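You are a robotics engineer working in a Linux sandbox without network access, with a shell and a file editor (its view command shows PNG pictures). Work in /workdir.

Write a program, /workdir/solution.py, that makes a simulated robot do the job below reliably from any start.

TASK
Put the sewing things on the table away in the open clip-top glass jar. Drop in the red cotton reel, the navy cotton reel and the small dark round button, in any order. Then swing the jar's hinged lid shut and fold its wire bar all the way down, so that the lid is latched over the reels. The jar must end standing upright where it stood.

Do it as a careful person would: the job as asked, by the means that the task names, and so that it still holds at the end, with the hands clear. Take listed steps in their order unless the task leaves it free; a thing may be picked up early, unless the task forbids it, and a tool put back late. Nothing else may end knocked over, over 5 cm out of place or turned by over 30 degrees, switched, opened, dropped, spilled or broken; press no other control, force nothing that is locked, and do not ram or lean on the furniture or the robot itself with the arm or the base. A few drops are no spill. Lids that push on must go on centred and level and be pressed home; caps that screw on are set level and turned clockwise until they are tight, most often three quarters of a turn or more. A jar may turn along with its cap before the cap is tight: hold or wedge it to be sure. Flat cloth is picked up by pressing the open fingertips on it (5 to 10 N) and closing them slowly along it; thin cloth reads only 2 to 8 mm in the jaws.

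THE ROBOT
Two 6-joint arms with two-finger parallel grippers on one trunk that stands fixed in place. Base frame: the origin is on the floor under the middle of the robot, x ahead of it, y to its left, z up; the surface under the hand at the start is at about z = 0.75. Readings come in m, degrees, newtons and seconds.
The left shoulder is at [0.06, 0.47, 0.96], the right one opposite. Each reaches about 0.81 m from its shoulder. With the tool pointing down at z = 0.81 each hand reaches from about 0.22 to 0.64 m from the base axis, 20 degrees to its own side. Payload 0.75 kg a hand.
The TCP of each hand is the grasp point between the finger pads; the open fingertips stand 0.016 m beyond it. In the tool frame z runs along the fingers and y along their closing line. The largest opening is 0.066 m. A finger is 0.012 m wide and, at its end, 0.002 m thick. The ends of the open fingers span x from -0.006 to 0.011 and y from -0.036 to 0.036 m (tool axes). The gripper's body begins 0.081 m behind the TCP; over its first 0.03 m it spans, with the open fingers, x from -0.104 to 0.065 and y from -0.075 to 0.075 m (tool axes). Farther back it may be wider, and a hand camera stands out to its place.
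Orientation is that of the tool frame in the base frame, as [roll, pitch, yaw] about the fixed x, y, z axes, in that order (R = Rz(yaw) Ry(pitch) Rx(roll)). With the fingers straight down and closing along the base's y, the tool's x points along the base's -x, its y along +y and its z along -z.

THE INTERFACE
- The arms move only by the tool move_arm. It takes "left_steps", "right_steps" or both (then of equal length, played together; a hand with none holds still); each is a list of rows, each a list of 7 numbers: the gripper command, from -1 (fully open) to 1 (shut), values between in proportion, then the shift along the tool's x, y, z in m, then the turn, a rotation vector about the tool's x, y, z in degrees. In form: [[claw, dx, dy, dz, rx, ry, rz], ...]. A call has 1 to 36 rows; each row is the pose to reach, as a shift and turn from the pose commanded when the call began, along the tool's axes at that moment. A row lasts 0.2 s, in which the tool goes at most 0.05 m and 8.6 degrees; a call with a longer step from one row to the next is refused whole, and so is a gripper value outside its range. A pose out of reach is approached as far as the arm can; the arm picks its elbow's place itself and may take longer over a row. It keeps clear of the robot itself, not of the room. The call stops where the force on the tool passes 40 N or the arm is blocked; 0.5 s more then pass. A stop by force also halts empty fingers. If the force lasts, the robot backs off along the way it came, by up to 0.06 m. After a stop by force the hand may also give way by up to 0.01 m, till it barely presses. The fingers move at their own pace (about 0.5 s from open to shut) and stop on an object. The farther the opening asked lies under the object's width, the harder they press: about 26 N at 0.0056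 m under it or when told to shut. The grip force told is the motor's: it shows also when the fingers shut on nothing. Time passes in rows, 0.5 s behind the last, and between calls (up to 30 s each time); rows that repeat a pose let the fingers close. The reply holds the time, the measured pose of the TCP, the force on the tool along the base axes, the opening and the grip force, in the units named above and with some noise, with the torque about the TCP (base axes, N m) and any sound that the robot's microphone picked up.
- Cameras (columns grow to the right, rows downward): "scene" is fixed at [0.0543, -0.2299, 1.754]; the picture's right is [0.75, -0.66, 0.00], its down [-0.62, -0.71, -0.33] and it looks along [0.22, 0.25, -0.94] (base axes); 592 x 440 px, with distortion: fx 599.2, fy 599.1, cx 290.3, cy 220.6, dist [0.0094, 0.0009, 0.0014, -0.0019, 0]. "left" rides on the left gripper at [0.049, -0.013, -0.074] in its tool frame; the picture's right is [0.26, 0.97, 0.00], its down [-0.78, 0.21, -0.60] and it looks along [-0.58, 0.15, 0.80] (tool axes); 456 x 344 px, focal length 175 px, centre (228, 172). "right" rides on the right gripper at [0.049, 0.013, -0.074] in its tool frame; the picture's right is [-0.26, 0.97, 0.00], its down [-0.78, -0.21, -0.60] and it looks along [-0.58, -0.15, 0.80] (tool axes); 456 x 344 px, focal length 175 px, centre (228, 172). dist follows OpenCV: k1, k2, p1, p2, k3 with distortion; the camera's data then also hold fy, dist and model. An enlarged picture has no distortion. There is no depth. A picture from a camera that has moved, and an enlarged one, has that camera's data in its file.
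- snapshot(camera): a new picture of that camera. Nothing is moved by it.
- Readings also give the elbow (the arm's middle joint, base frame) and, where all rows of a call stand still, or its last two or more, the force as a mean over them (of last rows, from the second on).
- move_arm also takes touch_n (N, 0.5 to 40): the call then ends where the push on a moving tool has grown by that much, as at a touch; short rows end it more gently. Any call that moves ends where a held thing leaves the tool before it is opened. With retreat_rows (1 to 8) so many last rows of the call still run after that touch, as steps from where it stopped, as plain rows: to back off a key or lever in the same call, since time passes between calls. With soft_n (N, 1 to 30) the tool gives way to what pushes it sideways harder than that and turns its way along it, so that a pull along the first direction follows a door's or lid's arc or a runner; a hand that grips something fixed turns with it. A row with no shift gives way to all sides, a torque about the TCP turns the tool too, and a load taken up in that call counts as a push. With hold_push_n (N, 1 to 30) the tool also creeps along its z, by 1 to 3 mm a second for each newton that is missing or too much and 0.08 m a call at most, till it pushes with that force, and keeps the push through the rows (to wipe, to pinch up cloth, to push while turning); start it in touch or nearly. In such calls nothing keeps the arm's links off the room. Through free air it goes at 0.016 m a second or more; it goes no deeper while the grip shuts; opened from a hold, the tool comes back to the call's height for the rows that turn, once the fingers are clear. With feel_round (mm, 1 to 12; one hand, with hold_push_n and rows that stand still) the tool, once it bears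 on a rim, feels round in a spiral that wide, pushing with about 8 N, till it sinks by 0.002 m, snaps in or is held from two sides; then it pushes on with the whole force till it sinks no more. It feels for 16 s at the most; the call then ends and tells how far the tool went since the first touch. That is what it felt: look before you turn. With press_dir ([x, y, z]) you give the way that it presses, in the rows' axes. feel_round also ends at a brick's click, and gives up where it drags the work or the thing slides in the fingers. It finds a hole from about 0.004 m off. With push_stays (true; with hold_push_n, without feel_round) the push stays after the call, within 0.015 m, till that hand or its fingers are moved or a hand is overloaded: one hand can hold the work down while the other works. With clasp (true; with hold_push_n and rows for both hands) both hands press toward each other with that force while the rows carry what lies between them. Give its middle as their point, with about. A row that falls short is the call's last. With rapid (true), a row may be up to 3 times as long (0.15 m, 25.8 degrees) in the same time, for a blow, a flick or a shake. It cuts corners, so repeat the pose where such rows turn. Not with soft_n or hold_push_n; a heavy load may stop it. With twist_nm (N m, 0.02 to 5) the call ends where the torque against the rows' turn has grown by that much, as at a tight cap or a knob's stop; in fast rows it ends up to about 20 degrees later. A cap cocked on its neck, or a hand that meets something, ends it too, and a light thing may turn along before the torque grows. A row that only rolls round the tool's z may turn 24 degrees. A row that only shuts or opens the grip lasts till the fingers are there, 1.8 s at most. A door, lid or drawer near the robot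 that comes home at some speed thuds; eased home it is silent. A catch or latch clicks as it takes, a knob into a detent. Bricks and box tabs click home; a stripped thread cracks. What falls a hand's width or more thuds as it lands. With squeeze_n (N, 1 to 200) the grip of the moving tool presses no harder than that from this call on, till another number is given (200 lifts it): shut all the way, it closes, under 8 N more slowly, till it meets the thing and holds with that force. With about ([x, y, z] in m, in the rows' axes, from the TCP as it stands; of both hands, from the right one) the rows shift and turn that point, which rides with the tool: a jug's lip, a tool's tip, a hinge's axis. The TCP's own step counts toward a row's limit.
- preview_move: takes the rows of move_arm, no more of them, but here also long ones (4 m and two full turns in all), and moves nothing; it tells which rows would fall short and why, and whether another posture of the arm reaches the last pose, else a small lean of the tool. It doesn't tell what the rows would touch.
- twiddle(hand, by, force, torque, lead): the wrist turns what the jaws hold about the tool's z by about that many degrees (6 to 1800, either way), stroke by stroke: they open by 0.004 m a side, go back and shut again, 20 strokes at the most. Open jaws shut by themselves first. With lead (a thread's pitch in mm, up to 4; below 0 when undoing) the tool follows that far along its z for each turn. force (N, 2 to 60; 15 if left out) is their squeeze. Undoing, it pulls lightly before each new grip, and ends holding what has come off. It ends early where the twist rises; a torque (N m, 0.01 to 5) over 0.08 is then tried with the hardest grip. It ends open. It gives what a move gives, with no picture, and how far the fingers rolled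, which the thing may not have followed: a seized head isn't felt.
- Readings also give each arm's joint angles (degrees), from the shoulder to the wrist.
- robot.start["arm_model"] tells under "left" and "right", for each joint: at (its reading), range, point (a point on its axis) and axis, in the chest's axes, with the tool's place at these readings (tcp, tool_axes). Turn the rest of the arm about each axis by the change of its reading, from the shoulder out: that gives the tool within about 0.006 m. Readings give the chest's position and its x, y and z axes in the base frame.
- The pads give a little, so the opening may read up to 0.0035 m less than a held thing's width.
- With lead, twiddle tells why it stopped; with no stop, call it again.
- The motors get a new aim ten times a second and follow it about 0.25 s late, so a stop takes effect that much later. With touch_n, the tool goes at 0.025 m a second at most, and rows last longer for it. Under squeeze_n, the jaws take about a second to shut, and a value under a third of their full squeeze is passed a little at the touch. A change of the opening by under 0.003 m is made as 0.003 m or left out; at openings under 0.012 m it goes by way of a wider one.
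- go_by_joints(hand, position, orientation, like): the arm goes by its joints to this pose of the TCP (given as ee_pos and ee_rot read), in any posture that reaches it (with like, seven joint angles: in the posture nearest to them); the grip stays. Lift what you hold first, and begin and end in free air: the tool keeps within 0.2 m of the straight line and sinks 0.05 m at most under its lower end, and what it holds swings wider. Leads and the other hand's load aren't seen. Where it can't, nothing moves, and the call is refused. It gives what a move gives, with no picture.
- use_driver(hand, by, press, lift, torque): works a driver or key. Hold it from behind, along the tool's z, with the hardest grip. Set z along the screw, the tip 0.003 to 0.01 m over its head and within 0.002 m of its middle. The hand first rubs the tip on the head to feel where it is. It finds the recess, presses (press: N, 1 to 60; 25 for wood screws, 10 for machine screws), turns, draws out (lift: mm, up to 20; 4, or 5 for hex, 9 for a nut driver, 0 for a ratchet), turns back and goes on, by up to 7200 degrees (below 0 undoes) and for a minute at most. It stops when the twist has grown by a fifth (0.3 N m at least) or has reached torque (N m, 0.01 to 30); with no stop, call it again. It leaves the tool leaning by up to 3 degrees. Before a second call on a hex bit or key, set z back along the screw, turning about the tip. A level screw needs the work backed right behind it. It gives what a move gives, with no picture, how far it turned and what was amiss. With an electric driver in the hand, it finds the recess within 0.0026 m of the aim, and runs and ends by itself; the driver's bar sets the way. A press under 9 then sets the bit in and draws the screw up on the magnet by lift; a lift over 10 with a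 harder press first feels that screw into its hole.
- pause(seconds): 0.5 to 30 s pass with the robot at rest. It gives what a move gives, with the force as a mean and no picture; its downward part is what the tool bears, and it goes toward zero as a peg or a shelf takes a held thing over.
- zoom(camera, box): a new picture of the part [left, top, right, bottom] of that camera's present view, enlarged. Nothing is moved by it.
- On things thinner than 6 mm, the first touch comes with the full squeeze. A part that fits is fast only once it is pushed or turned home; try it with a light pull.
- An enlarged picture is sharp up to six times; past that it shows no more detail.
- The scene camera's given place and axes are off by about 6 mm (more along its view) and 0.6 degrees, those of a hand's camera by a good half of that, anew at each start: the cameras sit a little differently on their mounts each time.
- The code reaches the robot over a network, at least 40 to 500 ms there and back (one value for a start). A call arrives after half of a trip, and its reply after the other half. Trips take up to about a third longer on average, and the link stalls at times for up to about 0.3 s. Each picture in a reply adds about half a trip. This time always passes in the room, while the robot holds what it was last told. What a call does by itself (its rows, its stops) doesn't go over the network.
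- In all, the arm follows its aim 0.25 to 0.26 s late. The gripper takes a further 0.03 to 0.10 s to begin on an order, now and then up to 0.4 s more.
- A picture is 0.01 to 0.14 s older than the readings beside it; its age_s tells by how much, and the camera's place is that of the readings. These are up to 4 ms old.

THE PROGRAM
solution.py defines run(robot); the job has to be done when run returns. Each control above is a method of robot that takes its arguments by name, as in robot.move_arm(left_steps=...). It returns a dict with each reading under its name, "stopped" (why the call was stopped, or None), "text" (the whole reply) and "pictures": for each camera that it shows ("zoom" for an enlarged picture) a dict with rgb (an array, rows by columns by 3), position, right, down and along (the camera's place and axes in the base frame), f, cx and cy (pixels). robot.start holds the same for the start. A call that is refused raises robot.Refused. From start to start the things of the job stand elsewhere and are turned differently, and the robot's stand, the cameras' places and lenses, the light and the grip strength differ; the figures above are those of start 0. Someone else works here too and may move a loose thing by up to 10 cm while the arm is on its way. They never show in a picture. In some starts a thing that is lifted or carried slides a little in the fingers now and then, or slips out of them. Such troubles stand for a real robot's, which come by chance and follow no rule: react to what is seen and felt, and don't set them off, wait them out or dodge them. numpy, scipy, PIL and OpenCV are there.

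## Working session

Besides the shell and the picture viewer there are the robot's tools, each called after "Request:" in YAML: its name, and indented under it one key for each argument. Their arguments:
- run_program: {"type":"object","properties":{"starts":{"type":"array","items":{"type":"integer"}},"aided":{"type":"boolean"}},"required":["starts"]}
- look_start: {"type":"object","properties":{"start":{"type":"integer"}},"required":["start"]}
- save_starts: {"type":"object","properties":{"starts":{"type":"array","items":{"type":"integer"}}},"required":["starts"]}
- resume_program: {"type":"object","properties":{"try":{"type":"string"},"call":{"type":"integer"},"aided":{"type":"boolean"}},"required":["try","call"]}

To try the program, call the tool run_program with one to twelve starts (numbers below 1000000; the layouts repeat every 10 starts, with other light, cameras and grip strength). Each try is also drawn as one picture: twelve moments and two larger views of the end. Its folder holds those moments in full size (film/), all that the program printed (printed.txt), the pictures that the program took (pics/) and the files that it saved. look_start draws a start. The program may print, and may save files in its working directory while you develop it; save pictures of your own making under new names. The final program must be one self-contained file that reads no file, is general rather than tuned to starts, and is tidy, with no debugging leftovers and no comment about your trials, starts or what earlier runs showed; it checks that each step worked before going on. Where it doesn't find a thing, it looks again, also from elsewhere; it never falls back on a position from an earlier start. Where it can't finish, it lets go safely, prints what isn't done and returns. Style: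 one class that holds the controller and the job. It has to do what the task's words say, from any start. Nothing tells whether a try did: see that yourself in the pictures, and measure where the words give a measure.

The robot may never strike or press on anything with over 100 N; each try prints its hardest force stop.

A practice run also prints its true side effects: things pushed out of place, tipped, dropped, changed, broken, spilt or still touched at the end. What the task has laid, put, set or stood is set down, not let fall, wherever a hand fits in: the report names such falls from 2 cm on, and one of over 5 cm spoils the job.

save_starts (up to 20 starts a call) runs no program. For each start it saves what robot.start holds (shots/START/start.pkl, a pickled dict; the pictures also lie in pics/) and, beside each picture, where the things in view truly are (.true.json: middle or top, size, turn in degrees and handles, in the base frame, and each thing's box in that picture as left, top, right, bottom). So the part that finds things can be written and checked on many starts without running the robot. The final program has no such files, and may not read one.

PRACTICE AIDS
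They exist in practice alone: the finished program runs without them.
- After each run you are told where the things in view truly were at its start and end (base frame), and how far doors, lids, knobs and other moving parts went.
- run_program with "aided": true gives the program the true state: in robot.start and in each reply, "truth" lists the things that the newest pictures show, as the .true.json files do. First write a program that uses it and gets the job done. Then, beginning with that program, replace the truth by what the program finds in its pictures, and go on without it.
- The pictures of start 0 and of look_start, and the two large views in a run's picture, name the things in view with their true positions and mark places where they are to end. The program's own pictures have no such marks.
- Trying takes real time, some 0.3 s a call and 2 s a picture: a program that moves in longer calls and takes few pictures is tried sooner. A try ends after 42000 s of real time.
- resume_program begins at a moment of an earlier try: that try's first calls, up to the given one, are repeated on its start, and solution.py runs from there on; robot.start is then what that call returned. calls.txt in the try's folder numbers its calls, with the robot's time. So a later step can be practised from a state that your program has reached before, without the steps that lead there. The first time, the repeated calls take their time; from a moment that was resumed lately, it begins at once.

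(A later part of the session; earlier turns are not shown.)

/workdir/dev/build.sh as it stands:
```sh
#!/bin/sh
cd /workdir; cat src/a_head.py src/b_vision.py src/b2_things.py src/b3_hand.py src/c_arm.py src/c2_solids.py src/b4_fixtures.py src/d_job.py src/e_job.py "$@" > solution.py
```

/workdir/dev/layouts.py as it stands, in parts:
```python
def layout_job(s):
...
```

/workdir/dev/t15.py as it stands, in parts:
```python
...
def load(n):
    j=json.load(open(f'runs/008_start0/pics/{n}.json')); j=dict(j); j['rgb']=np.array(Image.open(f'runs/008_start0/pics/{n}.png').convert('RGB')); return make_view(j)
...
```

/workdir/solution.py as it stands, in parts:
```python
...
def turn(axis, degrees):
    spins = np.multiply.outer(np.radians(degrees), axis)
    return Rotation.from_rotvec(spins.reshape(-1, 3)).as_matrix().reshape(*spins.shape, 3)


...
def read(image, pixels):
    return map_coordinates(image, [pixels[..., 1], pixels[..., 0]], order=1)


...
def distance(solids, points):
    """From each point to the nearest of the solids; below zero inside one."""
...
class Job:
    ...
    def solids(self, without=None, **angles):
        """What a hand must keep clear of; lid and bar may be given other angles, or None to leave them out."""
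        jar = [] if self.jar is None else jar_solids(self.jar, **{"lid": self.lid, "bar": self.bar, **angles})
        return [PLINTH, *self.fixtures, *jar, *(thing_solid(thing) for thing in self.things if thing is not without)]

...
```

```bash
cd /workdir && cat src/d_job.py
```

```text
# ---------------------------------------------------------------- the controller and the job

SPARE_REACH = 0.024                 # nearer to full stretch, the joints' friction reads as a large force
TRAVEL_ROOM = 0.025                 # kept round the hand on its way
WORK_ROOM = 0.003                   # the least that is kept round it where it creeps
APPROACH = 0.08                     # length of the straight way in to a grasp or a drop
QUARTERS = ([0, 0, 298, 224], [294, 0, 592, 224], [0, 216, 298, 440], [294, 216, 592, 440])


def cheapest(plans):
    return min(filter(None, plans), key=lambda plan: plan.cost, default=None)


class Job:
    """Drives both arms: finds the things, drops them into the jar, shuts the lid and folds the bar."""

    def __init__(self, robot):
        self.robot = robot
        self.state = robot.start
        self.gap = dict.fromkeys(HANDS, WIDEST)                 # the opening last asked for
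        self.load = dict.fromkeys(HANDS)                        # the thing held, placed in the tool's frame
        self.lead = {hand: np.zeros(6) for hand in HANDS}       # where each joint's command lies within its friction
        self.errors = {hand: np.zeros(9) for hand in HANDS}     # of the six joint readings, and of the arm's place
        self.doubt = {hand: np.diag(ERROR_AT_FIRST ** 2) for hand in HANDS}
        self.mount = {hand: np.zeros(3) for hand in HANDS}      # from a hand camera's given place to its true one
        self.finger_shots = {hand: [] for hand in HANDS}
        self.scene = make_view(robot.start["pictures"]["scene"])
        self.scene_shift = np.zeros(3)
        self.cloth = self.pattern = self.jar = self.jar_view = None
        self.lid, self.bar = LID_OPEN, BAR_OPEN
        self.clicked = False                                    # the latch has been heard to take
        self.jar_in_doubt = False                               # a hand's camera has just missed the jar
        self.hold_jar = False                                   # the bar needs one hand to bear on the lid
        self.surveyed, self.fixtures, self.things = False, [], []
        self.misses = []                                        # places where a grasp came to nothing
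        self.fallen = None                                      # the thing that last left a hand in the air
        self.outside = ["reel", "reel", "button"]

    # ------------------------------------------------------------ moving

    def call(self, control, **arguments):
        reply = getattr(self.robot, control)(**arguments)
        if "left_ee_pos" in reply:
            self.state = reply
        self.clicked |= "click" in str(reply.get("heard"))
        return reply

    def reading(self, hand):
        return np.array(self.state[f"{hand}_ee_pos"]), Rotation.from_euler("xyz", self.state[f"{hand}_ee_rot"], degrees=True).as_matrix()

    def joints(self, hand):
        return posture(hand, *self.reading(hand))[0]

    def pose_at(self, hand, joints, errors=None):
        """The true poses of the TCP at these joint readings."""
        errors = self.errors[hand] if errors is None else errors
        p, R = tool_pose(hand, joints + errors[:6])
        return p + errors[6:], R

    def pose(self, hand):
        return self.pose_at(hand, self.joints(hand))

    def arm(self, hand, p, R):
        """For true poses of the TCP: the joint readings, elbows, wrists, and the reach left to spare."""
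        joints, elbow, wrist, spare = posture(hand, p - self.errors[hand][6:], R)
        return joints - self.errors[hand][:6], elbow, wrist, spare

    def move(self, hand, way, step=0.035):
        """Go through these true poses. The joints stick, so each is led by its friction in the way it has to turn."""
        poses = spaced([self.pose(hand), *way], step, 7.0)
        for first in range(0, len(poses), 16):
            joints = self.arm(hand, *map(np.array, zip(self.pose(hand), *poses[first:first + 16])))[0]
            leads = [self.lead[hand]]
            for change in np.diff(joints, axis=0):
                leads.append(leads[-1] + np.minimum(abs(change) / 0.15, 1) * (np.sign(change) * FRICTION - leads[-1]))
            aims = list(zip(*tool_pose(hand, joints + SAG + leads)))
            p0, R0 = aims[0]
            rows = [[claw_for(self.gap[hand]), *(R0.T @ (p - p0)).tolist(), *Rotation.from_matrix(R0.T @ R).as_rotvec(degrees=True).tolist()]
                    for p, R in spaced(aims, 0.048, 8.4)]
            stopped = self.call("move_arm", **{f"{hand}_steps": rows})["stopped"]
            short = (joints[-1] - self.joints(hand)) * (abs(leads[-1]) < 0.95 * FRICTION)
            self.lead[hand] = np.clip(-SAG if stopped else leads[-1] + short, -FRICTION, FRICTION)
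            if self.load[hand] and self.state[f"{hand}_finger_gap"] < 0.001:
                self.let_go(hand)
                raise RuntimeError(f"the {self.fallen.kind} has slipped out of the fingers")
            if stopped:
                raise RuntimeError(f"the {hand} arm was stopped: {stopped}")

    def creep(self, hand, goal, step=0.02):
        """Go straight to a pose in short calls, each of which makes good what the one before fell short."""
        for pose in spaced([self.pose(hand), goal], step, 6.0):
            self.move(hand, [pose], step=0.008)

    def settle(self, hand, goal, within):
        for _ in range(3):
            if np.linalg.norm(self.pose(hand)[0] - goal[0]) > within:
                self.move(hand, [goal], step=0.008)

    def press(self, hand, way, most):
        """Go on along a direction in small steps, till the hand is held up by what it touches."""
        start, R = self.pose(hand)
        behind = 0.0
        for _ in range(int(most / 0.002)):
            gone = (self.pose(hand)[0] - start) @ way
            self.move(hand, [(start + (gone + 0.002) * way, R)])
            behind = max(behind + gone + 0.002 - (self.pose(hand)[0] - start) @ way, 0)
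            if behind > 0.003:
                return

    def grip(self, hand, gap):
        """Ask for this opening, and return the one reached."""
        if gap != self.gap[hand]:
            self.gap[hand] = gap
            self.call("move_arm", **{f"{hand}_steps": [[claw_for(gap), 0, 0, 0, 0, 0, 0]]})
        return self.state[f"{hand}_finger_gap"]

    def travel(self, hand, goal):
        """Go to a pose by a way that is clear of everything known, with the other hand out of the way."""
        self.park(OTHER[hand])
        self.follow_route(hand, goal)

    def follow_route(self, hand, goal):
        legs = next(filter(None, (self.route(hand, self.pose(hand), goal, share * TRAVEL_ROOM) for share in (1, 0.7, 0.4))), None)
        if legs is None:
            raise RuntimeError(f"no clear way for the {hand} hand")
        for leg in legs:
            self.move(hand, leg)
        self.settle(hand, goal, 0.006)

    def park(self, hand):
        """The hand goes to its side, out of the scene camera's view."""
        if np.linalg.norm(self.pose(hand)[0] - rest_pose(hand)[0]) > 0.05:
            self.back_out(hand)
            self.follow_route(hand, rest_pose(hand))

    def back_out(self, hand):
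        """If the hand is close to something, leave it along the line with the most room."""
        p, R = self.pose(hand)
        solids = self.surroundings(hand)
        if self.room(hand, p, R, solids) < 0.015:
            ways = unit(lattice([0, 1], [0, 1], [0, 1])[1:] @ [Z, unit((p - self.jar[:3]) * [1, 1, 0]), -R[:, 2]])
            lines = p + ways[:, None] * np.linspace(0.005, 0.06, 12)[:, None]
            Rs = np.broadcast_to(R, (*lines.shape, 3))
            merit = np.minimum(self.room(hand, lines, Rs, solids), 0.02).sum(1) + self.reaches(hand, lines, Rs).mean(1)
            self.creep(hand, (lines[merit.argmax(), -1], R))

    # ------------------------------------------------------------ planning

    def solids(self, without=None, **angles):
        """What a hand must keep clear of; lid and bar may be given other angles, or None to leave them out."""
        jar = [] if self.jar is None else jar_solids(self.jar, **{"lid": self.lid, "bar": self.bar, **angles})
        return [PLINTH, *self.fixtures, *jar, *(thing_solid(thing) for thing in self.things if thing is not without)]

    def arm_solids(self, hand, p, R):
        """A gripper at this pose, and its forearm."""
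        _, elbow, wrist, _ = self.arm(hand, p, R)
        width = self.gap[hand] / 2 + 0.028
        fingers = [-0.026, -width, -0.076], [0.031, width, 0.016]
        return [box(low, high, p, R) for low, high in [fingers, *GRIPPER_BODY]] + [cylinder(wrist, elbow, 0.04)]

    def surroundings(self, hand):
        return [*self.solids(), TABLE_TOP, *self.arm_solids(OTHER[hand], *self.pose(OTHER[hand]))]

    def reaches(self, hand, p, R):
        joints, _, _, spare = self.arm(hand, p, R)
        return (spare > SPARE_REACH) & (joints > JOINT_LOW).all(-1) & (joints < JOINT_HIGH).all(-1)

    def room(self, hand, p, R, solids, gap=None, load=None):
        """At each pose, the least distance from the solids to the gripper, its load and the forearm."""
        load = load or self.load[hand]
        if gap is None:
            gap = 2 * load.radius if load else self.gap[hand]
        _, elbow, wrist, _ = self.arm(hand, p, R)
        forearm = wrist[..., None, :] + np.linspace(0, 1, 8)[:, None] * (elbow - wrist)[..., None, :]
        rooms = [distance([*solids, TABLE_TOP], placed(BODY_POINTS, p, R)).min(-1),
                 distance(solids, placed(finger_points(gap), p, R)).min(-1), distance(solids, forearm).min(-1) - 0.04]
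        if load:
            rooms.append(distance(solids, p + R @ load.place) - np.hypot(load.radius, load.height / 2))
        return np.min(rooms, 0)

    def route(self, hand, start, goal, margin):
        """The shortest clear way by at most two poses between, as legs along which the joints turn evenly."""
        solids = self.surroundings(hand)
        ends = [(p, float(self.room(hand, p, R, solids))) for p, R in (start, goal)]
        if ends[1][1] < 0:
            return None

        def leg(a, b, fine):
            return self.pose_at(hand, np.linspace(a, b, max(2, int(np.ceil(abs(b - a).max() / fine)) + 1)))

        def clear(a, b):
            p, R = leg(a, b, 3.0)
            needed = np.min([np.minimum(margin, room - 0.003 + 0.2 * np.linalg.norm(p - end, axis=1)) for end, room in ends], 0)
            return (self.room(hand, p, R, solids) > needed).all()

        def length(a, b):
            return np.linalg.norm((b - a) * [1.5, 1.5, 1.2, 0.5, 0.6, 0.3], axis=-1)

        def near(p, R):
            own = self.arm(hand, p, R)[0]
            away = unit((p - shoulder(hand)) * [1, 1, 0])
            back, up, inward, lean = lattice([0, 0.05], [0, 0.04, 0.08, 0.13, 0.19, 0.26], [0, 0.07], [0, 15, 30]).T
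            ps = p - np.outer(back, R[:, 2]) + np.outer(up, Z) - np.outer(inward, away)
            Rs = turn(np.cross(away, Z), lean) @ R
            good = self.reaches(hand, ps, Rs) & (self.room(hand, ps, Rs, solids) > margin) & (ps[:, 2] < 1.2)
            return np.array([own] + [q for q in self.arm(hand, ps[good], Rs[good])[0] if length(own, q) > 1])

        first, last = near(*start), near(*goal)
        total = (length(first[0], first) + 15 * (np.arange(len(first)) > 0))[:, None] + length(first[:, None], last) \
            + length(last, last[0]) + 15 * (np.arange(len(last)) > 0)
        leaves = cache(lambda i: i == 0 or clear(first[0], first[i]))
        arrives = cache(lambda j: j == 0 or clear(last[j], last[0]))
        for i, j in zip(*np.unravel_index(np.argsort(total, axis=None), total.shape)):
            if leaves(i) and arrives(j) and clear(first[i], last[j]):
                stops = [first[0], *first[i:i + bool(i)], *last[j:j + bool(j)], last[0]]
                return [list(zip(*leg(a, b, 4.0)))[1:] for a, b in zip(stops, stops[1:])]
        return None

    def outlook(self, p, R):
        """The share of the hand camera's view that falls on the cloth's known pattern."""
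        rays = unit(lattice([-1.6, -1.0, -0.5], [-1.0, -0.5, 0, 0.5, 1.0], [0.7])) @ np.swapaxes(R, -1, -2)
        eye = placed(EYE[None], p, R)
        ground = eye + rays * (eye[..., 2:] - TABLE) / np.maximum(-rays[..., 2:], 1e-3)
        return (read(self.pattern, project(self.cloth, ground)) * (rays[..., 2] < -0.4)).mean(-1)

    def choose(self, hand, p, R, cost, slack):
        """The best of many ways, each a row of places p at one orientation R, as a plan; None if none will do.

        slack tells for some of the ways how much more room they have than they need.
        """
        joints, _, _, spare = self.arm(hand, p, R[:, None])
        cost = (cost + 2.0 * np.maximum(0.6 - self.outlook(p[:, 0], R), 0) + abs(joints[:, 0, 5]) / 400
                + np.maximum(0.05 - spare.min(1), 0) / 0.04 + np.maximum(30 - joints[..., 4].min(1), 0) / 30)
        cost[~self.reaches(hand, p, R[:, None]).all(1)] = np.inf
        order = np.argsort(cost)[:np.isfinite(cost).sum()]
        best = None
        for batch in np.array_split(order, len(order) // 40 + 1):
            if len(batch) == 0 or (best and cost[batch[0]] > best.cost):
                break
            spare = slack(p[batch], R[batch, None])
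            total = np.where(spare > 0, cost[batch] + 6.0 * np.exp(-abs(spare) / 0.004), np.inf)
            if total.min() < (best.cost if best else np.inf):
                i = batch[total.argmin()]
                best = SimpleNamespace(hand=hand, places=p[i], R=R[i], cost=total.min())
        return best

    def plan_grasp(self, hand, thing):
        """The way in to a thing, from above down to its grasp. An upright reel may also be taken high up and askew."""
        upright = thing.kind == "reel" and thing.axis[2] > 0.5
        styles = np.array([[0, 0], [0, 0.010], [15, 0.006], [-15, 0.006], [28, 0.011], [-28, 0.011]][:6 if upright else 1])
        yaw, lean, steep, style = lattice(np.arange(0, 360, 7.5), np.arange(-56, 57, 8), [0, 1], range(len(styles))).T
        roll, rise = styles[style.astype(int)].T
        R = pointing(yaw, lean, yaw) @ turn(X, roll)
        backs = APPROACH * np.array([1, 0.65, 0.35, 0.15, 0])
        p = (grasp_place(thing, R) + np.outer(rise, Z))[:, None] + backs[:, None] * unit(np.outer(steep, Z) - R[..., 2])[:, None]
        askew = abs(R[..., 1] @ thing.axis)
        cost = (lean / (18 if thing.kind == "button" else 28)) ** 2 + (askew / 0.14) ** 2 + rise / 0.005 + 0.3 * steep
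        solids = self.solids(without=thing)
        return self.choose(hand, p, R, np.where(askew < 0.5, cost, np.inf), lambda p, R: (
            self.room(hand, p, R, solids, opening_for(thing)) - WORK_ROOM - 0.17 * backs).min(1))

    def plan_drop(self, hand, load):
        """The way from above the jar into its mouth, as deep as the hand fits."""
        away = heading(self.jar[:3] - shoulder(hand))
        yaw, lean, aside, level = lattice(np.arange(0, 360, 15), np.arange(0, 51, 10), [-40, 0, 40], np.arange(-0.035, 0.03, 0.008)).T
        R = pointing(yaw, lean, away + aside)
        centre = from_jar(self.jar, RIM * Z) + np.outer(level, Z) + 0.012 * R[..., 2] * [1, 1, 0]
        backs = APPROACH * np.array([1, 0.65, 0.35, 0.15, 0])
        p = (centre - R @ load.place)[:, None] + backs[:, None] * unit(Z - R[..., 2])[:, None]
        cost = np.where((lean == 0) & (aside != 0), np.inf, (lean / 35) ** 2 + (level + 0.035) / 0.02 + 4 * np.maximum(level, 0) / 0.02)
        solids = self.solids()
        return self.choose(hand, p, R, cost, lambda p, R: (
            self.room(hand, p, R, solids, 2 * load.radius + 0.008, load) - 2 * WORK_ROOM - 0.14 * backs).min(1))

    def plan_set_down(self, hand, load):
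        """The way down to a free place on the cloth within the other hand's reach, with the load level as it was."""
        x, y, yaw = lattice(np.arange(0.23, 0.56, 0.03), np.arange(-0.30, 0.31, 0.03), np.arange(-180, 180, 15)).T
        places, R = np.c_[x, y, np.full(len(x), load.level)], turn(Z, yaw) @ load.taken_with
        backs = APPROACH * np.array([1, 0.5, 0])
        p = (places - R @ load.place)[:, None] + backs[:, None] * Z
        solids = self.solids()
        far = np.linalg.norm(places - shoulder(OTHER[hand]), axis=1)
        cost = ((np.maximum(far - 0.56, 0) + np.maximum(0.11 - distance(solids, places), 0)) / 0.01
                + np.linalg.norm(places - self.pose(hand)[0], axis=1) / 0.1 + 2 * (sight_room(solids, self.cloth.p, places) < 0.03))
        cost[read(self.pattern, project(self.cloth, places)) < 0.95] = np.inf
        return self.choose(hand, p, R, cost, lambda p, R: (self.room(hand, p, R, solids, WIDEST) - 0.015 - 0.1 * backs).min(1))

    def plan_push(self, hand, tips, stages, lean_cost):
        """The way that takes the shut fingertips through these places of the jar's frame.

        stages holds for each place the solids to keep clear of, and the room needed.
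        """
        yaw, lean, toward = lattice(np.arange(0, 360, 15), np.arange(0, 65, 8), np.arange(0, 360, 15)).T
        R = pointing(yaw + self.jar[3], lean, toward + self.jar[3])
        p = from_jar(self.jar, tips) - (R @ TIP)[:, None]
        cost = np.where((lean == 0) & (toward != 0), np.inf, lean_cost(np.radians(yaw), lean, np.radians(toward)))
        return self.choose(hand, p, R, cost, lambda p, R: np.min(
            [self.room(hand, p[:, k], R[:, 0], solids, 0.0) - needed for k, (solids, needed) in enumerate(stages)], 0))

    def plan_lid(self, hand, radius):
        """The way down behind the lid, so far from its hinge, and round with it till it is shut."""
        behind = on_lid([radius, 0, LID_THICKNESS + 0.115 - radius], self.lid)
        arc = [on_lid([np.interp(a, [0, 40], [0.060, radius]), 0, LID_THICKNESS + 0.003], a)
               for a in np.linspace(self.lid, 0, 2 + int(self.lid / 12))]
        stages = [(self.solids(), 0.018), (self.solids(), 0.006)] + [(self.solids(lid=None), 0.006)] * len(arc)
        return self.plan_push(hand, [behind + 0.045 * Z, behind, *arc], stages, lambda yaw, lean, toward: (
            (lean / 40) ** 2 + lean * (1 - np.cos(toward)) / 40 + 0.5 * abs(np.sin(2 * yaw)) + (radius - 0.075) / 0.005))

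    def plan_bar(self, hand):
        """The way down onto the bar's end, and round with it till it lies on the jar.

        The broad ends of the fingers lie across the wire and lean inward, so the push goes through the jar's foot.
        """
        first = max(self.bar, 30)
        arc = [on_bar([BAR_LENGTH + np.interp(a, [0, 40], [0.004, 0]), 0, np.interp(a, [0, 40], [0.007, 0.001])], a)
               for a in np.linspace(first, 0, 2 + int(first / 10))]
        off = unit(arc[0] - arc[1] + 0.002 * X)
        stages = [(self.solids(), 0.018), (self.solids(), 0.002)] + [(self.solids(bar=None), -0.003)] * len(arc)
        return self.plan_push(hand, [arc[0] + 0.04 * off + 0.02 * (X + Z), arc[0] + 0.015 * off, *arc], stages, lambda yaw, lean, toward: (
            (lean / 50) ** 2 + np.maximum(32 + lean * np.cos(toward), 0) / 20 + 3 * np.sin(yaw) ** 2))

    def plan_hold(self, push):
        """The way down onto the shut lid for the other hand, clear of the hand that makes this push."""
        pusher = [solid for place in push.places[[0, 1, -1]] for solid in self.arm_solids(push.hand, place, push.R)]
        tips = on_lid([JAR_RADIUS - 0.01, 0.0, LID_THICKNESS], 0) + np.outer([0.05, 0.015, 0.003], Z)
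        stages = [(self.solids(), 0.018), (self.solids(), 0.006), (pusher, 0.03)]
        return self.plan_push(OTHER[push.hand], tips, stages, lambda yaw, lean, toward: (lean / 40) ** 2)

    def plan_look(self, places, weights):
        """The hand and pose whose camera sees the most of these weighted places, and which of them it sees."""
        p = lattice(np.arange(0.24, 0.62, 0.07), np.arange(-0.40, 0.41, 0.08), [TABLE + 0.15, TABLE + 0.24])
        solids = self.solids()
        clear = np.array([sight_room(solids, at + 0.07 * Z, places) > 0.008 for at in p])
        best = 0, None, None, None
        for hand, R in product(HANDS, pointing(np.arange(0, 360, 45))):
            Rs = np.broadcast_to(R, (len(p), 3, 3))
            good = self.reaches(hand, p, Rs) & (self.room(hand, p, Rs, solids, WIDEST) > TRAVEL_ROOM)
            x, y, z = np.moveaxis((places - p[:, None]) @ R - EYE, -1, 0)
            sees = clear & good[:, None] & (-0.4 * z < x) & (x < 0.05 * z) & (abs(y) < 0.8 * z) & (np.hypot(np.hypot(x, y), z) < 0.38)
            i = (sees @ weights).argmax()
            best = max(best, (sees[i] @ weights, hand, (p[i], R), sees[i]), key=lambda option: option[0])
        return best[1:]
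```

```bash
cd /workdir && cat src/e_job.py
```

```text
    # ------------------------------------------------------------ looking

    def zoom(self, box):
        view = make_view(self.call("zoom", camera="scene", box=box)["pictures"]["zoom"])
        return changed(view, p=view.p + self.scene_shift)

    def zoom_on(self, place, half):
        """An enlarged scene picture of what lies within so far of a place."""
        size = self.scene.rgb.shape[1::-1]
        reach = np.array([4 / 3, 1]) * half * self.scene.f / np.linalg.norm(place - self.scene.p)
        middle = np.clip(project(self.scene, place - self.scene_shift), reach, size - reach)
        return self.zoom([int(v) for v in (*(middle - reach), *(middle + reach))])

    def hand_view(self, hand, picture):
        """A hand camera's picture as a view in the tool's frame; the open fingers in it tell how the camera sits."""
        p, R = self.reading(hand)
        shot = make_view(picture)
        shot = changed(shot, p=R.T @ (shot.p - p), R=R.T @ shot.R)
        gap = self.state[f"{hand}_finger_gap"]
        if gap > WIDEST - 0.001 and len(self.finger_shots[hand]) < 5:
            self.finger_shots[hand].append(shot)
            error, fit = mount_error(self.finger_shots[hand])
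            if fit > 0.4:
                self.mount[hand] = error
        return without_fingers(changed(shot, p=shot.p + self.mount[hand]), gap)

    def look(self, hand):
        """A view from the hand's camera; the cloth in it tells where the hand truly is."""
        shot = self.hand_view(hand, self.call("snapshot", camera=hand)["pictures"][hand])
        joints = self.joints(hand)

        def camera(errors):
            p, R = self.pose_at(hand, joints, errors)
            return changed(shot, p=p + R @ shot.p, R=R @ shot.R)

        self.errors[hand], self.doubt[hand] = locate(self.cloth, camera, self.errors[hand], self.doubt[hand] + np.diag(ERROR_DRIFT ** 2))
        return camera(self.errors[hand])

    def map_table(self):
        """Draw the table as the scene camera sees it."""
        self.cloth = levelled([self.zoom(box) for box in QUARTERS])
        colourful = np.linalg.norm(lab(self.cloth.rgb)[..., 1:] - 128, axis=2) > 22
        self.pattern = np.minimum(1.5 * cv2.blur(colourful.astype(np.float32), (41, 41)), 1)

    def jar_guesses(self):
        """Where the jar may be: where it was, then by the map, then by the hands' cameras."""
        if self.jar is not None:
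            yield self.jar
        yield find_jar(self.cloth, self.lid, self.bar)
        for hand in HANDS:
            for pose in overview_poses(hand):
                self.travel(hand, pose)
                guess = find_jar(levelled([self.look(hand)]), self.lid, self.bar)
                self.park(hand)
                yield guess

    def measure_jar(self, rise=0.0):
        """Measure the jar's place and the angles of its lid and bar in an enlarged scene picture."""
        for guess in self.jar_guesses():
            if guess is not None:
                view = self.zoom_on(from_jar(guess, RIM * Z), 0.115)
                found = fit_jar_state(view, guess, self.lid, self.bar, rise)
                if found:
                    self.jar, self.lid, self.bar = found
                    self.jar_view = view
                    return
        raise RuntimeError("the jar isn't found")

    def sightings(self, top):
        """The things that a levelled view shows lying free on the table, the likeliest first."""
        screens = [PLINTH, *self.fixtures, cylinder(*from_jar(self.jar, [TABLE * Z, (TABLE + 0.05) * Z]), JAR_RADIUS)]
        found = [thing for thing in find_things(top) if sight_room(screens, top.p, thing.place) > 0.002]
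        return sorted((thing for thing in found if self.misses_at(thing) < 4), key=lambda thing: 0.1 * self.misses_at(thing) - thing.score)

    def misses_at(self, thing):
        return sum(np.linalg.norm(place - thing.place) < 0.008 for place in self.misses)

    def note(self, sightings):
        """Add these to the things known, as far as there are such things still to be found."""
        for thing in sightings:
            if (sum(other.kind == thing.kind for other in self.things) < self.outside.count(thing.kind)
                    and all(np.linalg.norm(other.place - thing.place) > 0.02 for other in self.things)):
                self.things.append(thing)

    def survey(self):
        """Correct the scene camera's height by the jar's known size, and find what else stands on the table."""
        for hand in HANDS:
            self.move(hand, [rest_pose(hand)])
            self.hand_view(hand, self.call("snapshot", camera=hand)["pictures"][hand])
        self.map_table()
        self.measure_jar(rise=0.02)
        ray = from_jar(self.jar, RIM * Z) - self.scene.p
        self.scene_shift = -ray * self.jar[2] / ray[2]
        self.jar[:3] += self.scene_shift
        self.map_table()
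        views = [self.cloth]
        for hand in HANDS:
            for pose in overview_poses(hand):
                self.travel(hand, pose)
                views.append(self.look(hand))
        self.fixtures = find_mill(views) + find_dish(views) + find_green_things(views)
        self.surveyed = True

    def review(self):
        """With the hands out of the way, see how everything stands, and whether what fell is in the jar."""
        for hand in HANDS:
            self.park(hand)
        before = self.jar_view
        self.map_table()
        self.measure_jar()
        seen = self.sightings(self.cloth)
        if self.fallen:
            kind, place = self.fallen.kind, self.fallen.place
            over_mouth = np.linalg.norm(place[:2] - self.jar[:2]) < MOUTH_RADIUS
            off_table = sum(thing.kind == kind for thing in seen) < self.outside.count(kind)
            if sum([over_mouth, off_table, floor_changed(self.jar, before, self.jar_view)]) >= 2:
                self.outside.remove(kind)
            self.fallen = None
        self.things = []
        self.note(seen)

    def search(self):
        """Look round with the hands' cameras, first where the scene camera can't see, till another thing shows."""
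        places = lattice(np.arange(0.20, 0.72, 0.02), np.arange(-0.44, 0.45, 0.02), [TABLE + 0.01])
        places = places[distance(self.solids(), places) > 0.008]
        weights = np.where(sight_room(self.solids(), self.cloth.p, places) < 0.015, 20.0, 1.0)
        weights *= np.exp(-np.linalg.norm(places[:, :2] - self.jar[:2], axis=1) / 0.15)
        known = len(self.things)
        for _ in range(10):
            hand, pose, sees = self.plan_look(places, weights)
            if hand is None or len(self.things) > known:
                return
            self.grip(hand, WIDEST)
            self.travel(hand, pose)
            self.note(self.sightings(levelled([self.look(hand)], slant=1.8)))
            weights[sees] *= 0.1

    # ------------------------------------------------------------ the job

    def fetch(self):
        """Take hold of the thing that is easiest to put away."""
        for _ in range(3):
            plan = self.best_grasp()
            if plan is None and len(self.things) < len(self.outside):
                self.search()
                plan = self.best_grasp()
            if plan is None:
                raise RuntimeError("nothing that is still outside is found within reach")
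            try:
                if self.reach_for(plan):
                    return self.pick(plan)
            except RuntimeError:
                self.misses.append(plan.thing.place)
                raise
            self.back_out(plan.hand)

    def best_grasp(self):
        plans = []
        for thing, hand in product(self.things, HANDS):
            plan = self.plan_grasp(hand, thing)
            if plan:
                load = changed(thing, place=plan.R.T @ (thing.place - plan.places[-1]))
                drop = self.plan_drop(hand, load)
                plans.append(changed(plan, thing=thing, cost=plan.cost + (drop.cost if drop else 30) + 5 * self.misses_at(thing)))
        return cheapest(plans)

    def reach_for(self, plan):
        """Go down round a thing, looking at it again on the way. False if it now lies so that it needs another plan."""
        hand, thing, R = plan.hand, plan.thing, plan.R
        place, axis = thing.place, thing.axis
        self.grip(hand, WIDEST if self.room(hand, plan.places[0], R, self.solids(), WIDEST) > TRAVEL_ROOM else opening_for(thing))
        self.travel(hand, (plan.places[0], R))
        for here, there in ((0, 1), (1, 3), (3, 4)):
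            seen = spot(self.look(hand), thing)
            if seen:
                thing.place, thing.axis = seen.place, seen.axis
            elif not self.misses_at(thing):
                raise RuntimeError(f"the {thing.kind} isn't where it was seen")
            if np.linalg.norm(thing.place - place) > 0.012 or abs(thing.axis @ axis) < 0.95:
                return False
            places = plan.places + thing.place - place
            self.grip(hand, opening_for(thing))
            self.settle(hand, (places[here], R), 0.003)
            self.creep(hand, (places[there] + 0.004 * (thing.kind == "button") * Z, R))
        return True

    def pick(self, plan):
        """Grip the thing between the fingers, and lift it."""
        hand, thing = plan.hand, plan.thing
        if thing.kind == "button":
            self.press(hand, -Z, 0.014)
        if abs(self.grip(hand, 0.0) - 2 * thing.radius) > 0.009:
            self.grip(hand, opening_for(thing))
            raise RuntimeError(f"the fingers missed the {thing.kind}")
        p, R = self.pose(hand)
        self.things = [other for other in self.things if other is not thing]
        self.load[hand] = changed(thing, place=R.T @ (thing.place - p), level=thing.place[2], taken_with=R)
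        self.creep(hand, (p + 0.01 * Z, R))
        self.creep(hand, (p + plan.places[0] - plan.places[-1], R), step=0.035)

    def let_go(self, hand):
        """Note that the load leaves the hand, here."""
        p, R = self.pose(hand)
        self.fallen, self.load[hand] = changed(self.load[hand], place=p + R @ self.load[hand].place), None

    def deliver(self, hand):
        """Carry the load into the jar's mouth and let it go; if this hand can't get there, leave it to the other."""
        plan = self.plan_drop(hand, self.load[hand])
        if plan is None:
            return self.set_down(hand)
        self.travel(hand, (plan.places[0], plan.R))
        self.check_jar(hand)
        self.creep(hand, (plan.places[2], plan.R))
        self.look(hand)
        self.creep(hand, (plan.places[-1], plan.R))
        self.let_go(hand)
        self.grip(hand, self.state[f"{hand}_finger_gap"] + 0.012)
        self.creep(hand, (plan.places[0], plan.R), step=0.03)

    def check_jar(self, hand):
        """Look from the hand, and break off if the jar isn't where it was, unless the scene camera has just confirmed it."""
        shown = shows_jar(self.look(hand), self.jar, self.lid, self.bar)
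        self.jar_in_doubt = not (shown or self.jar_in_doubt)
        if self.jar_in_doubt:
            raise RuntimeError("the jar isn't where it was seen")

    def set_down(self, hand):
        load = self.load[hand]
        plan = self.plan_set_down(hand, load)
        if plan is None:
            raise RuntimeError(f"no free place for the {load.kind}")
        self.travel(hand, (plan.places[0], plan.R))
        for height in (0.03, 0.008):
            self.look(hand)
            self.creep(hand, (plan.places[-1] + height * Z, plan.R))
        self.press(hand, -Z, 0.024)
        self.grip(hand, opening_for(load))
        self.load[hand] = None
        self.things.append(changed(load, place=plan.places[-1] + plan.R @ load.place))
        self.creep(hand, (plan.places[0], plan.R))

    def line_up(self, plan):
        """Bring the shut fingertips to the second place of a push."""
        hand, R = plan.hand, plan.R
        self.grip(hand, 0.0)
        self.follow_route(hand, (plan.places[0], R))
        self.check_jar(hand)
        self.settle(hand, (plan.places[0], R), 0.003)
        self.creep(hand, (plan.places[1], R))
        self.look(hand)

    def shut_lid(self):
        plan = cheapest(self.plan_lid(hand, radius) for hand, radius in product(HANDS, (0.075, 0.088)))
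        if plan is None:
            raise RuntimeError("no hand can get at the lid")
        hand, R = plan.hand, plan.R
        self.line_up(plan)
        for place in plan.places[2:-2]:
            self.creep(hand, (place, R))
        self.look(hand)
        for place in plan.places[-2:]:
            self.creep(hand, (place, R), step=0.008)
        self.press(hand, -Z, 0.014)
        self.lid = 0.0
        self.hold_jar = placed(TIP[None], *self.pose(hand))[0, 2] > RIM + LID_THICKNESS + 0.005

    def bear_on_lid(self, plan):
        """Press the lid down and keep pressing, so that the jar can't slide away from the other hand."""
        self.line_up(plan)
        self.creep(plan.hand, (plan.places[-1], plan.R), step=0.008)
        self.call("move_arm", **{f"{plan.hand}_steps": [[1, 0, 0, 0, 0, 0, 0]] * 8},
                  hold_push_n=10, press_dir=(plan.R.T @ -Z).tolist(), push_stays=True)

    def fold_bar(self):
        """Sweep the bar down, and go on down and inward till the latch clicks."""
        plan = cheapest(map(self.plan_bar, HANDS))
        if plan is None:
            raise RuntimeError("no hand can get at the wire bar")
        hand, R = plan.hand, plan.R
        hold = self.hold_jar and self.plan_hold(plan)
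        if hold:
            self.bear_on_lid(hold)
        self.line_up(plan)
        self.settle(hand, (plan.places[1], R), 0.002)
        self.clicked = False
        beyond = plan.places[-1] - np.outer(np.arange(0.0015, 0.008, 0.0015), turn(Z, self.jar[3]) @ X + Z)
        for place in [*plan.places[2:], *beyond]:
            self.creep(hand, (place, R), step=0.008)
            if self.clicked:
                self.bar = 0.0
                return
        self.hold_jar = True
        raise RuntimeError("the wire bar hasn't clicked home")

    def left_to_do(self):
        left = [f"put the {kind} into the jar" for kind in self.outside]
        if self.lid:
            left.append("shut the lid")
        if self.bar or not self.clicked:
            left.append("fold the wire bar home")
        return left

    def step(self):
        """Do the next thing that the state of the job calls for; False once there is none."""
        carrier = next((hand for hand in HANDS if self.load[hand]), None)
        if not self.surveyed:
            self.survey()
        if not carrier or self.jar_in_doubt:
            self.review()
        if carrier:
            self.deliver(carrier)
        elif self.outside:
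            self.fetch()
        elif self.lid:
            self.shut_lid()
        elif self.left_to_do():
            self.fold_bar()
        else:
            return False
        return True

    def run(self):
        for hand in HANDS:
            self.hand_view(hand, self.state["pictures"][hand])
        setbacks = Counter()
        for _ in range(40):
            try:
                if not self.step():
                    return
            except (RuntimeError, self.robot.Refused) as setback:
                print(f"Setback: {setback}.")
                setbacks[str(setback)] += 1
                if setbacks[str(setback)] == 5:
                    break
        self.stand_down()
        print("Not done: " + "; ".join(self.left_to_do() or ["the last look at the jar"]) + ".")

    def stand_down(self):
        """Put down what is held, and take the hands away."""
        for hand in HANDS:
            try:
                if self.load[hand]:
                    self.set_down(hand)
                self.park(hand)
            except (RuntimeError, self.robot.Refused) as setback:
                print(f"Setback: {setback}.")


def run(robot):
    Job(robot).run()
```

```bash
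cd /workdir && cat dev/t50.py dev/layouts.py dev/load.py dev/ok.py; cat dev/trace.py; cat dev/e9.py
```

```text
exec(open('dev/load.py').read()); exec(open('dev/layouts.py').read())
import sys
rng=np.random.default_rng(int(sys.argv[1])); N=bad=0; out=[]
for s in eval(sys.argv[2]):
    j=layout_job(s); things=j.things
    for k,t in enumerate(things):
        for _ in range(int(sys.argv[3])):
            p=t.place+rng.uniform(.04,.1)*circle(1,rng.uniform(0,360))[0]
            j.things=[o for o in things if o is not t]
            gap=float(distance(j.solids(),p))-t.radius
            if gap<.004 or p[1]<j.mill[1]-.40 or p[1]>j.mill[1]+.29 or np.hypot(*(p-j.jar[:3])[:2])<.06: continue
            m=changed(t,place=p); j.things=[m]; plan=j.best_grasp(); N+=1
            if plan is None or (plan.cost>12 and not 30<plan.cost<42):
                bad+=plan is None
                u=(p-j.jar[:3])@turn(Z,j.jar[3]); print(s,t.kind,p[:2],'gap',round(gap,3),'jar frame',u[:2],plan and round(plan.cost,1),flush=True)
            out.append((s,m,plan))
print(N,bad); pickle.dump(out,open(f'tmp/moved{sys.argv[1]}.pkl','wb'))
def layout_job(s):
    run=sorted(r for r in glob.glob('runs/022*') if int(r[-1])==s)[0]
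    d=pickle.load(open(f'{run}/views.pkl','rb')); n,top,T,jar=d['maps'][0]
    j=Job(SimpleNamespace(start=pickle.load(open(f'shots/{s}/start.pkl','rb')))); j.cloth=d['cloth']; j.jar=jar
    colourful = np.linalg.norm(lab(j.cloth.rgb)[..., 1:] - 128, axis=2) > 22
    j.pattern = np.minimum(1.5 * cv2.blur(colourful.astype(np.float32), (41, 41)), 1)
    views=[j.cloth]+[v[2] for v in d['views'][:6]]
    j.fixtures=find_mill(views) + find_dish(views) + find_green_things(views)
    off=np.r_[jar[:2]-T['empty preserving jar']['centre'][:2],0]
    j.mill=np.array(T['hand coffee mill']['centre'])+off
    j.things=[make_thing('button' if 'coat' in n else 'reel',np.array(T[n]['centre'])+off,1) for n in ('red cotton reel','navy cotton reel','coat button')]
    return j
import pickle,time,glob,json
exec(''.join(open(f'/workdir/src/{f}.py').read() for f in ('a_head','b_vision','b2_things','b3_hand','c_arm','c2_solids','b4_fixtures','d_job','e_job')))
np.set_printoptions(precision=3, suppress=True, linewidth=200)
# verdict from the traced truth
import sys,re,math
for d in sys.argv[1:]:
    L=open(d+'/log.txt').read(); l=L.strip().split('\n')[-1]
    g=lambda k:[float(x) for x in re.search(k+r' ?\[(.*?)\]',l)[1].split(',')]
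    j=g('jar'); j0=[float(x) for x in re.search(r'jar \[(.*?)\]',L)[1].split(',')]
    ins=[math.hypot(g(k)[0]-j[0],g(k)[1]-j[1])<.042 for k in ('red','nav','coa')]
    lid,bar=(float(re.search(k+r' (\S+)',l)[1]) for k in ('lid','bar'))
    ev=[x[6:70] for x in L.split('\n') if x.startswith('!!!!!')]
    st=' '.join(f"{k}x{L.count('===== '+k)}" for k,n in (('search',0),('set_down',0),('reach_for',3),('fold_bar',1),('shut_lid',1)) if L.count('===== '+k)>n)
    print(d[5:],'OK ' if all(ins) and abs(lid)<1 and bar<1 else 'BAD',l.split()[1],f'jar moved {1e3*math.hypot(j[0]-j0[0],j[1]-j0[1]):.0f}',st,'failedlooks',L.count('FAILED'),'tilt' if re.search(r'tilt ([2-9]|\d\d)',L) else '',ev)


import time
np.set_printoptions(precision=4, suppress=True, linewidth=220)
LOG = open('log.txt', 'w')
def log(*a): print(*a, file=LOG, flush=True)
def describe(R):
    z=R[:,2]; return f"[lean {np.degrees(np.arccos(np.clip(-z[2],-1,1))):.0f} to {heading(z):.0f} yaw {heading(-R[:,0]):.0f}]"
_fit_jar_state, _mount_error, _spot, _floor_changed, _fit_jar = fit_jar_state, mount_error, spot, floor_changed, fit_jar
JV = []
def fit_jar(view, fields, guess, *a):
    r = _fit_jar(view, fields, guess, *a); log('   fit_jar', r[0], 'd', ((r[0]-guess)*[1e3,1e3,1e3,1]).round(1), f'support {r[1]:.2f}'); return r
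def fit_jar_state(view, guess, *a):
    r = _fit_jar_state(view, guess, *a); log('   JAR', r); JV.append((view, guess, a, r, dict(JOB.truth))); return r
def mount_error(*a):
    r = _mount_error(*a); log('   mount', (r[0]*1000).round(1), round(r[1],2)); return r
def spot(view, thing):
    r = _spot(view, thing); log('   spot', thing.kind, r and (r.place, ((r.place-thing.place)*1000).round(1), round(r.score, 2))); return r
def floor_changed(*a):
    r = _floor_changed(*a); log('   floor_changed', r); return r
_cm = cloth_matches; NM = []
def cloth_matches(*a):
    r = _cm(*a); NM.append(len(r[0])); return r
_shows_jar = shows_jar
def shows_jar(*a):
    r = _shows_jar(*a); log('   shows_jar', r); return r
class Traced(Job):
    def __init__(s, robot):
        super().__init__(robot); s.truth = {}; s.n = 0; s.notet(robot.start); s.last=''
    def notet(s, rep):
        for t in rep.get('truth') or []: s.truth[t['name']] = t
    def tr(s):
        T = s.truth
        if 'empty preserving jar' not in T: return ''
        j = T['empty preserving jar']
        parts = [f"lid {T['empty preserving jar lid']['now']}", f"bar {T['empty preserving jar clip']['now']}", f"jar {j['centre']} {j['yaw']-90} tilt {j['tilt']}"]
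        parts += [f"{n[:3]}{T[n]['centre']}/{T[n].get('tilt','')}" for n in ('red cotton reel','navy cotton reel','coat button','sponge','hand coffee mill') if n in T]
        new = ' '.join(p for p in parts if p not in s.last).replace(', ',','); s.last = parts; return new
    def call(s, control, **a):
        rep = super().call(control, **a); s.n += 1; s.notet(rep); s.rep = rep
        if control=='move_arm': s.raw.append((a,{k:v for k,v in rep.items() if k not in ('pictures','truth')}))
        return rep
    def extra(s):
        return ' '.join(f'{k.upper()}:{s.rep[k]}' for k in ('heard','stopped') if s.rep.get(k))
    def move(s, hand, way, *a, **k):
        try: return super().move(hand, way, *a, **k)
        finally:
            p, R = s.pose(hand)
            log(f"#{s.n} t{s.state['time_s']:.0f} mv {hand[0]}{len(way)}", way[-1][0], 'err', ((p-way[-1][0])*1000).round(1), round(angle_between(R, way[-1][1]), 1), 'F', round(np.linalg.norm(s.state[hand+'_ft_force'])), 'gap', s.state[hand+'_finger_gap'], s.tr(), s.extra())
    def grip(s, hand, gap):
        n = s.n; r = super().grip(hand, gap)
        if n != s.n: log(f'#{s.n} grip', hand, round(gap,4), '->', r, s.state[hand+'_gripper_force'], s.tr(), s.extra())
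        return r
    def look(s, hand):
        p, R = s.pose(hand); old = s.errors[hand]; v = super().look(hand); q, Q = s.pose(hand)
        log(f'#{s.n} LOOK', hand, 'FAILED' if old is s.errors[hand] else '', 'change', ((q-p)*1000).round(1), round(angle_between(R, Q), 1), 'errors', (s.errors[hand]*([1]*6+[1e3]*3)).round(1), 'matches', NM[-3:], s.tr())
        s.looks.append((s.n, hand, s.rep['pictures'][hand], {k: v for k, v in s.state.items() if k not in ('pictures', 'truth')}, len(s.cloths) - 1, s.jar, s.lid, s.bar))
        s.views.append((s.n, hand, v, s.pose(hand), s.jar, s.lid, s.bar, dict(s.truth))); return v
    views = []; raw = []; maps = []; looks = []; cloths = []
    def map_table(s):
        super().map_table(); s.cloths.append(changed(s.cloth, rgb=cv2.imencode('.png', s.cloth.rgb)[1], seen=np.packbits(s.cloth.seen)))
    def sightings(s, top):
        r = super().sightings(top); log('SEEN', [(t.kind, t.place[:2], round(t.score, 2), *([round(heading(t.axis))] if t.axis[2]<.5 else [])) for t in r], len(s.fixtures), s.outside, s.tr())
        if top is s.cloth: s.maps.append((s.n, changed(top, rgb=cv2.imencode('.jpg', top.rgb, [1, 97])[1], seen=None), dict(s.truth), s.jar))
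        return r
    def follow_route(s, hand, goal):
        log('TRAVEL', hand, goal[0], describe(goal[1])); return super().follow_route(hand, goal)
    def line_up(s, r):
        log('PUSH', r.hand, round(r.cost,1), describe(turn(Z,-s.jar[3])@r.R)); return super().line_up(r)
    def press(s, hand, *a):
        super().press(hand, *a); log('   pressed: tip z', round(placed(TIP[None], *s.pose(hand))[0, 2], 4))
def _step(name):
    def f(s, *a, **k):
        log('=====', name, f'#{s.n}', *[x for x in a if isinstance(x, str)], *[f'{x.hand} {x.thing.kind} cost {x.cost:.1f}' for x in a if hasattr(x, 'thing')])
        try: return getattr(Job, name)(s, *a, **k)
        except RuntimeError as e:
            log('!!!!!', name, e); raise
    setattr(Traced, name, f)
for _n in ('survey', 'reach_for', 'pick', 'bear_on_lid', 'deliver', 'set_down', 'shut_lid', 'fold_bar', 'search', 'review', 'stand_down'):
    if hasattr(Job, _n): _step(_n)
def run(robot):
    import pickle
    global JOB
    JOB = job = globals().get('Experiment', Traced)(robot)
    try: job.run()
    except Exception as e:
        import traceback; log('!!!!! CRASH', traceback.format_exc()); print('CRASH', repr(e), traceback.extract_tb(e.__traceback__)[-1][1:3])
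    finally:
        job.last = ''; log('END', job.n, 'calls', job.tr())
        pickle.dump(dict(cloth=job.cloth, views=job.views, raw=job.raw, jv=JV, maps=job.maps, looks=job.looks, cloths=job.cloths, shots=job.finger_shots), open('views.pkl', 'wb'))

class Experiment(Traced):
    """drops each thing once somewhere on its way to the jar"""
    dropped = 0
    def deliver(s, hand):
        plan = s.plan_drop(hand, s.load[hand])
        if plan and s.dropped < 3 and not getattr(s, 'just', False):
            rng = np.random.default_rng(int(abs(s.state['time_s']) * 1000))
            poses = sum(s.route(hand, s.pose(hand), (plan.places[0], plan.R), .02), [])
            far = [k for k, (p, R) in enumerate(poses) if np.linalg.norm(p[:2] - s.jar[:2]) > .05]
            s.move(hand, poses[:rng.choice(far) + 1]); s.dropped += 1; s.just = True
            s.grip(hand, .045); s.grip(hand, 0.0); log('DROPPED', s.pose(hand)[0], s.tr())
            s.move(hand, [s.pose(hand)])
        s.just = False
        return super().deliver(hand)
```

```bash
cd /workdir && cp -r src tmp/src_ctx6 && dev/build.sh && cat > dev/t51.py <<'EOF'
exec(open('dev/load.py').read()); exec(open('dev/layouts.py').read())
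for f in (0,1):
    for s,m,plan in pickle.load(open(f'tmp/moved{f}.pkl','rb')):
        if plan is None:
            j=layout_job(s); u=(m.place-j.jar[:3])@turn(Z,j.jar[3])
            j.things=[]
            print(s,m.kind,m.place,'jar',j.jar,'jar frame',u[:2],'gaps',[round(float(distance([x],m.place)),3) for x in j.solids()])
EOF
python dev/t51.py
```

```text
3 button [0.204 0.062 0.752] jar [  0.401   0.002   0.    345.793] jar frame [-0.206  0.01 ] gaps [0.022, 0.411, 0.433, 0.503, 0.519, 0.473, 0.471, 0.627, 0.629, 0.354, 0.156, 0.193, 0.193, 0.288]
3 button [0.224 0.013 0.752] jar [  0.401   0.002   0.    345.793] jar frame [-0.175 -0.032] gaps [0.042, 0.392, 0.421, 0.492, 0.514, 0.453, 0.478, 0.61, 0.62, 0.367, 0.127, 0.173, 0.174, 0.261]
3 button [ 0.333 -0.008  0.752] jar [  0.401   0.002   0.    345.793] jar frame [-0.064 -0.026] gaps [0.151, 0.285, 0.321, 0.4, 0.429, 0.345, 0.403, 0.504, 0.522, 0.309, 0.019, 0.133, 0.133, 0.173]
4 button [0.307 0.018 0.752] jar [  0.37   -0.017   0.    323.691] jar frame [-0.071 -0.008] gaps [0.125, 0.208, 0.239, 0.327, 0.348, 0.271, 0.318, 0.426, 0.233, 0.022, 0.132, 0.132, 0.177]
4 button [ 0.217 -0.035  0.752] jar [  0.37   -0.017   0.    323.691] jar frame [-0.113 -0.104] gaps [0.035, 0.302, 0.341, 0.417, 0.442, 0.36, 0.42, 0.522, 0.326, 0.103, 0.165, 0.172, 0.228]
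4 button [ 0.289 -0.024  0.752] jar [  0.37   -0.017   0.    323.691] jar frame [-0.061 -0.053] gaps [0.107, 0.23, 0.269, 0.353, 0.38, 0.288, 0.36, 0.449, 0.279, 0.031, 0.139, 0.14, 0.175]
4 button [0.304 0.005 0.752] jar [  0.37   -0.017   0.    323.691] jar frame [-0.066 -0.021] gaps [0.122, 0.212, 0.246, 0.333, 0.356, 0.274, 0.329, 0.43, 0.247, 0.019, 0.132, 0.133, 0.174]
6 button [0.226 0.109 0.752] jar [ 0.313  0.175  0.    54.78 ] jar frame [-0.104  0.033] gaps [0.044, 0.292, 0.315, 0.394, 0.406, 0.355, 0.364, 0.506, 0.257, 0.059, 0.14, 0.141, 0.203]
```

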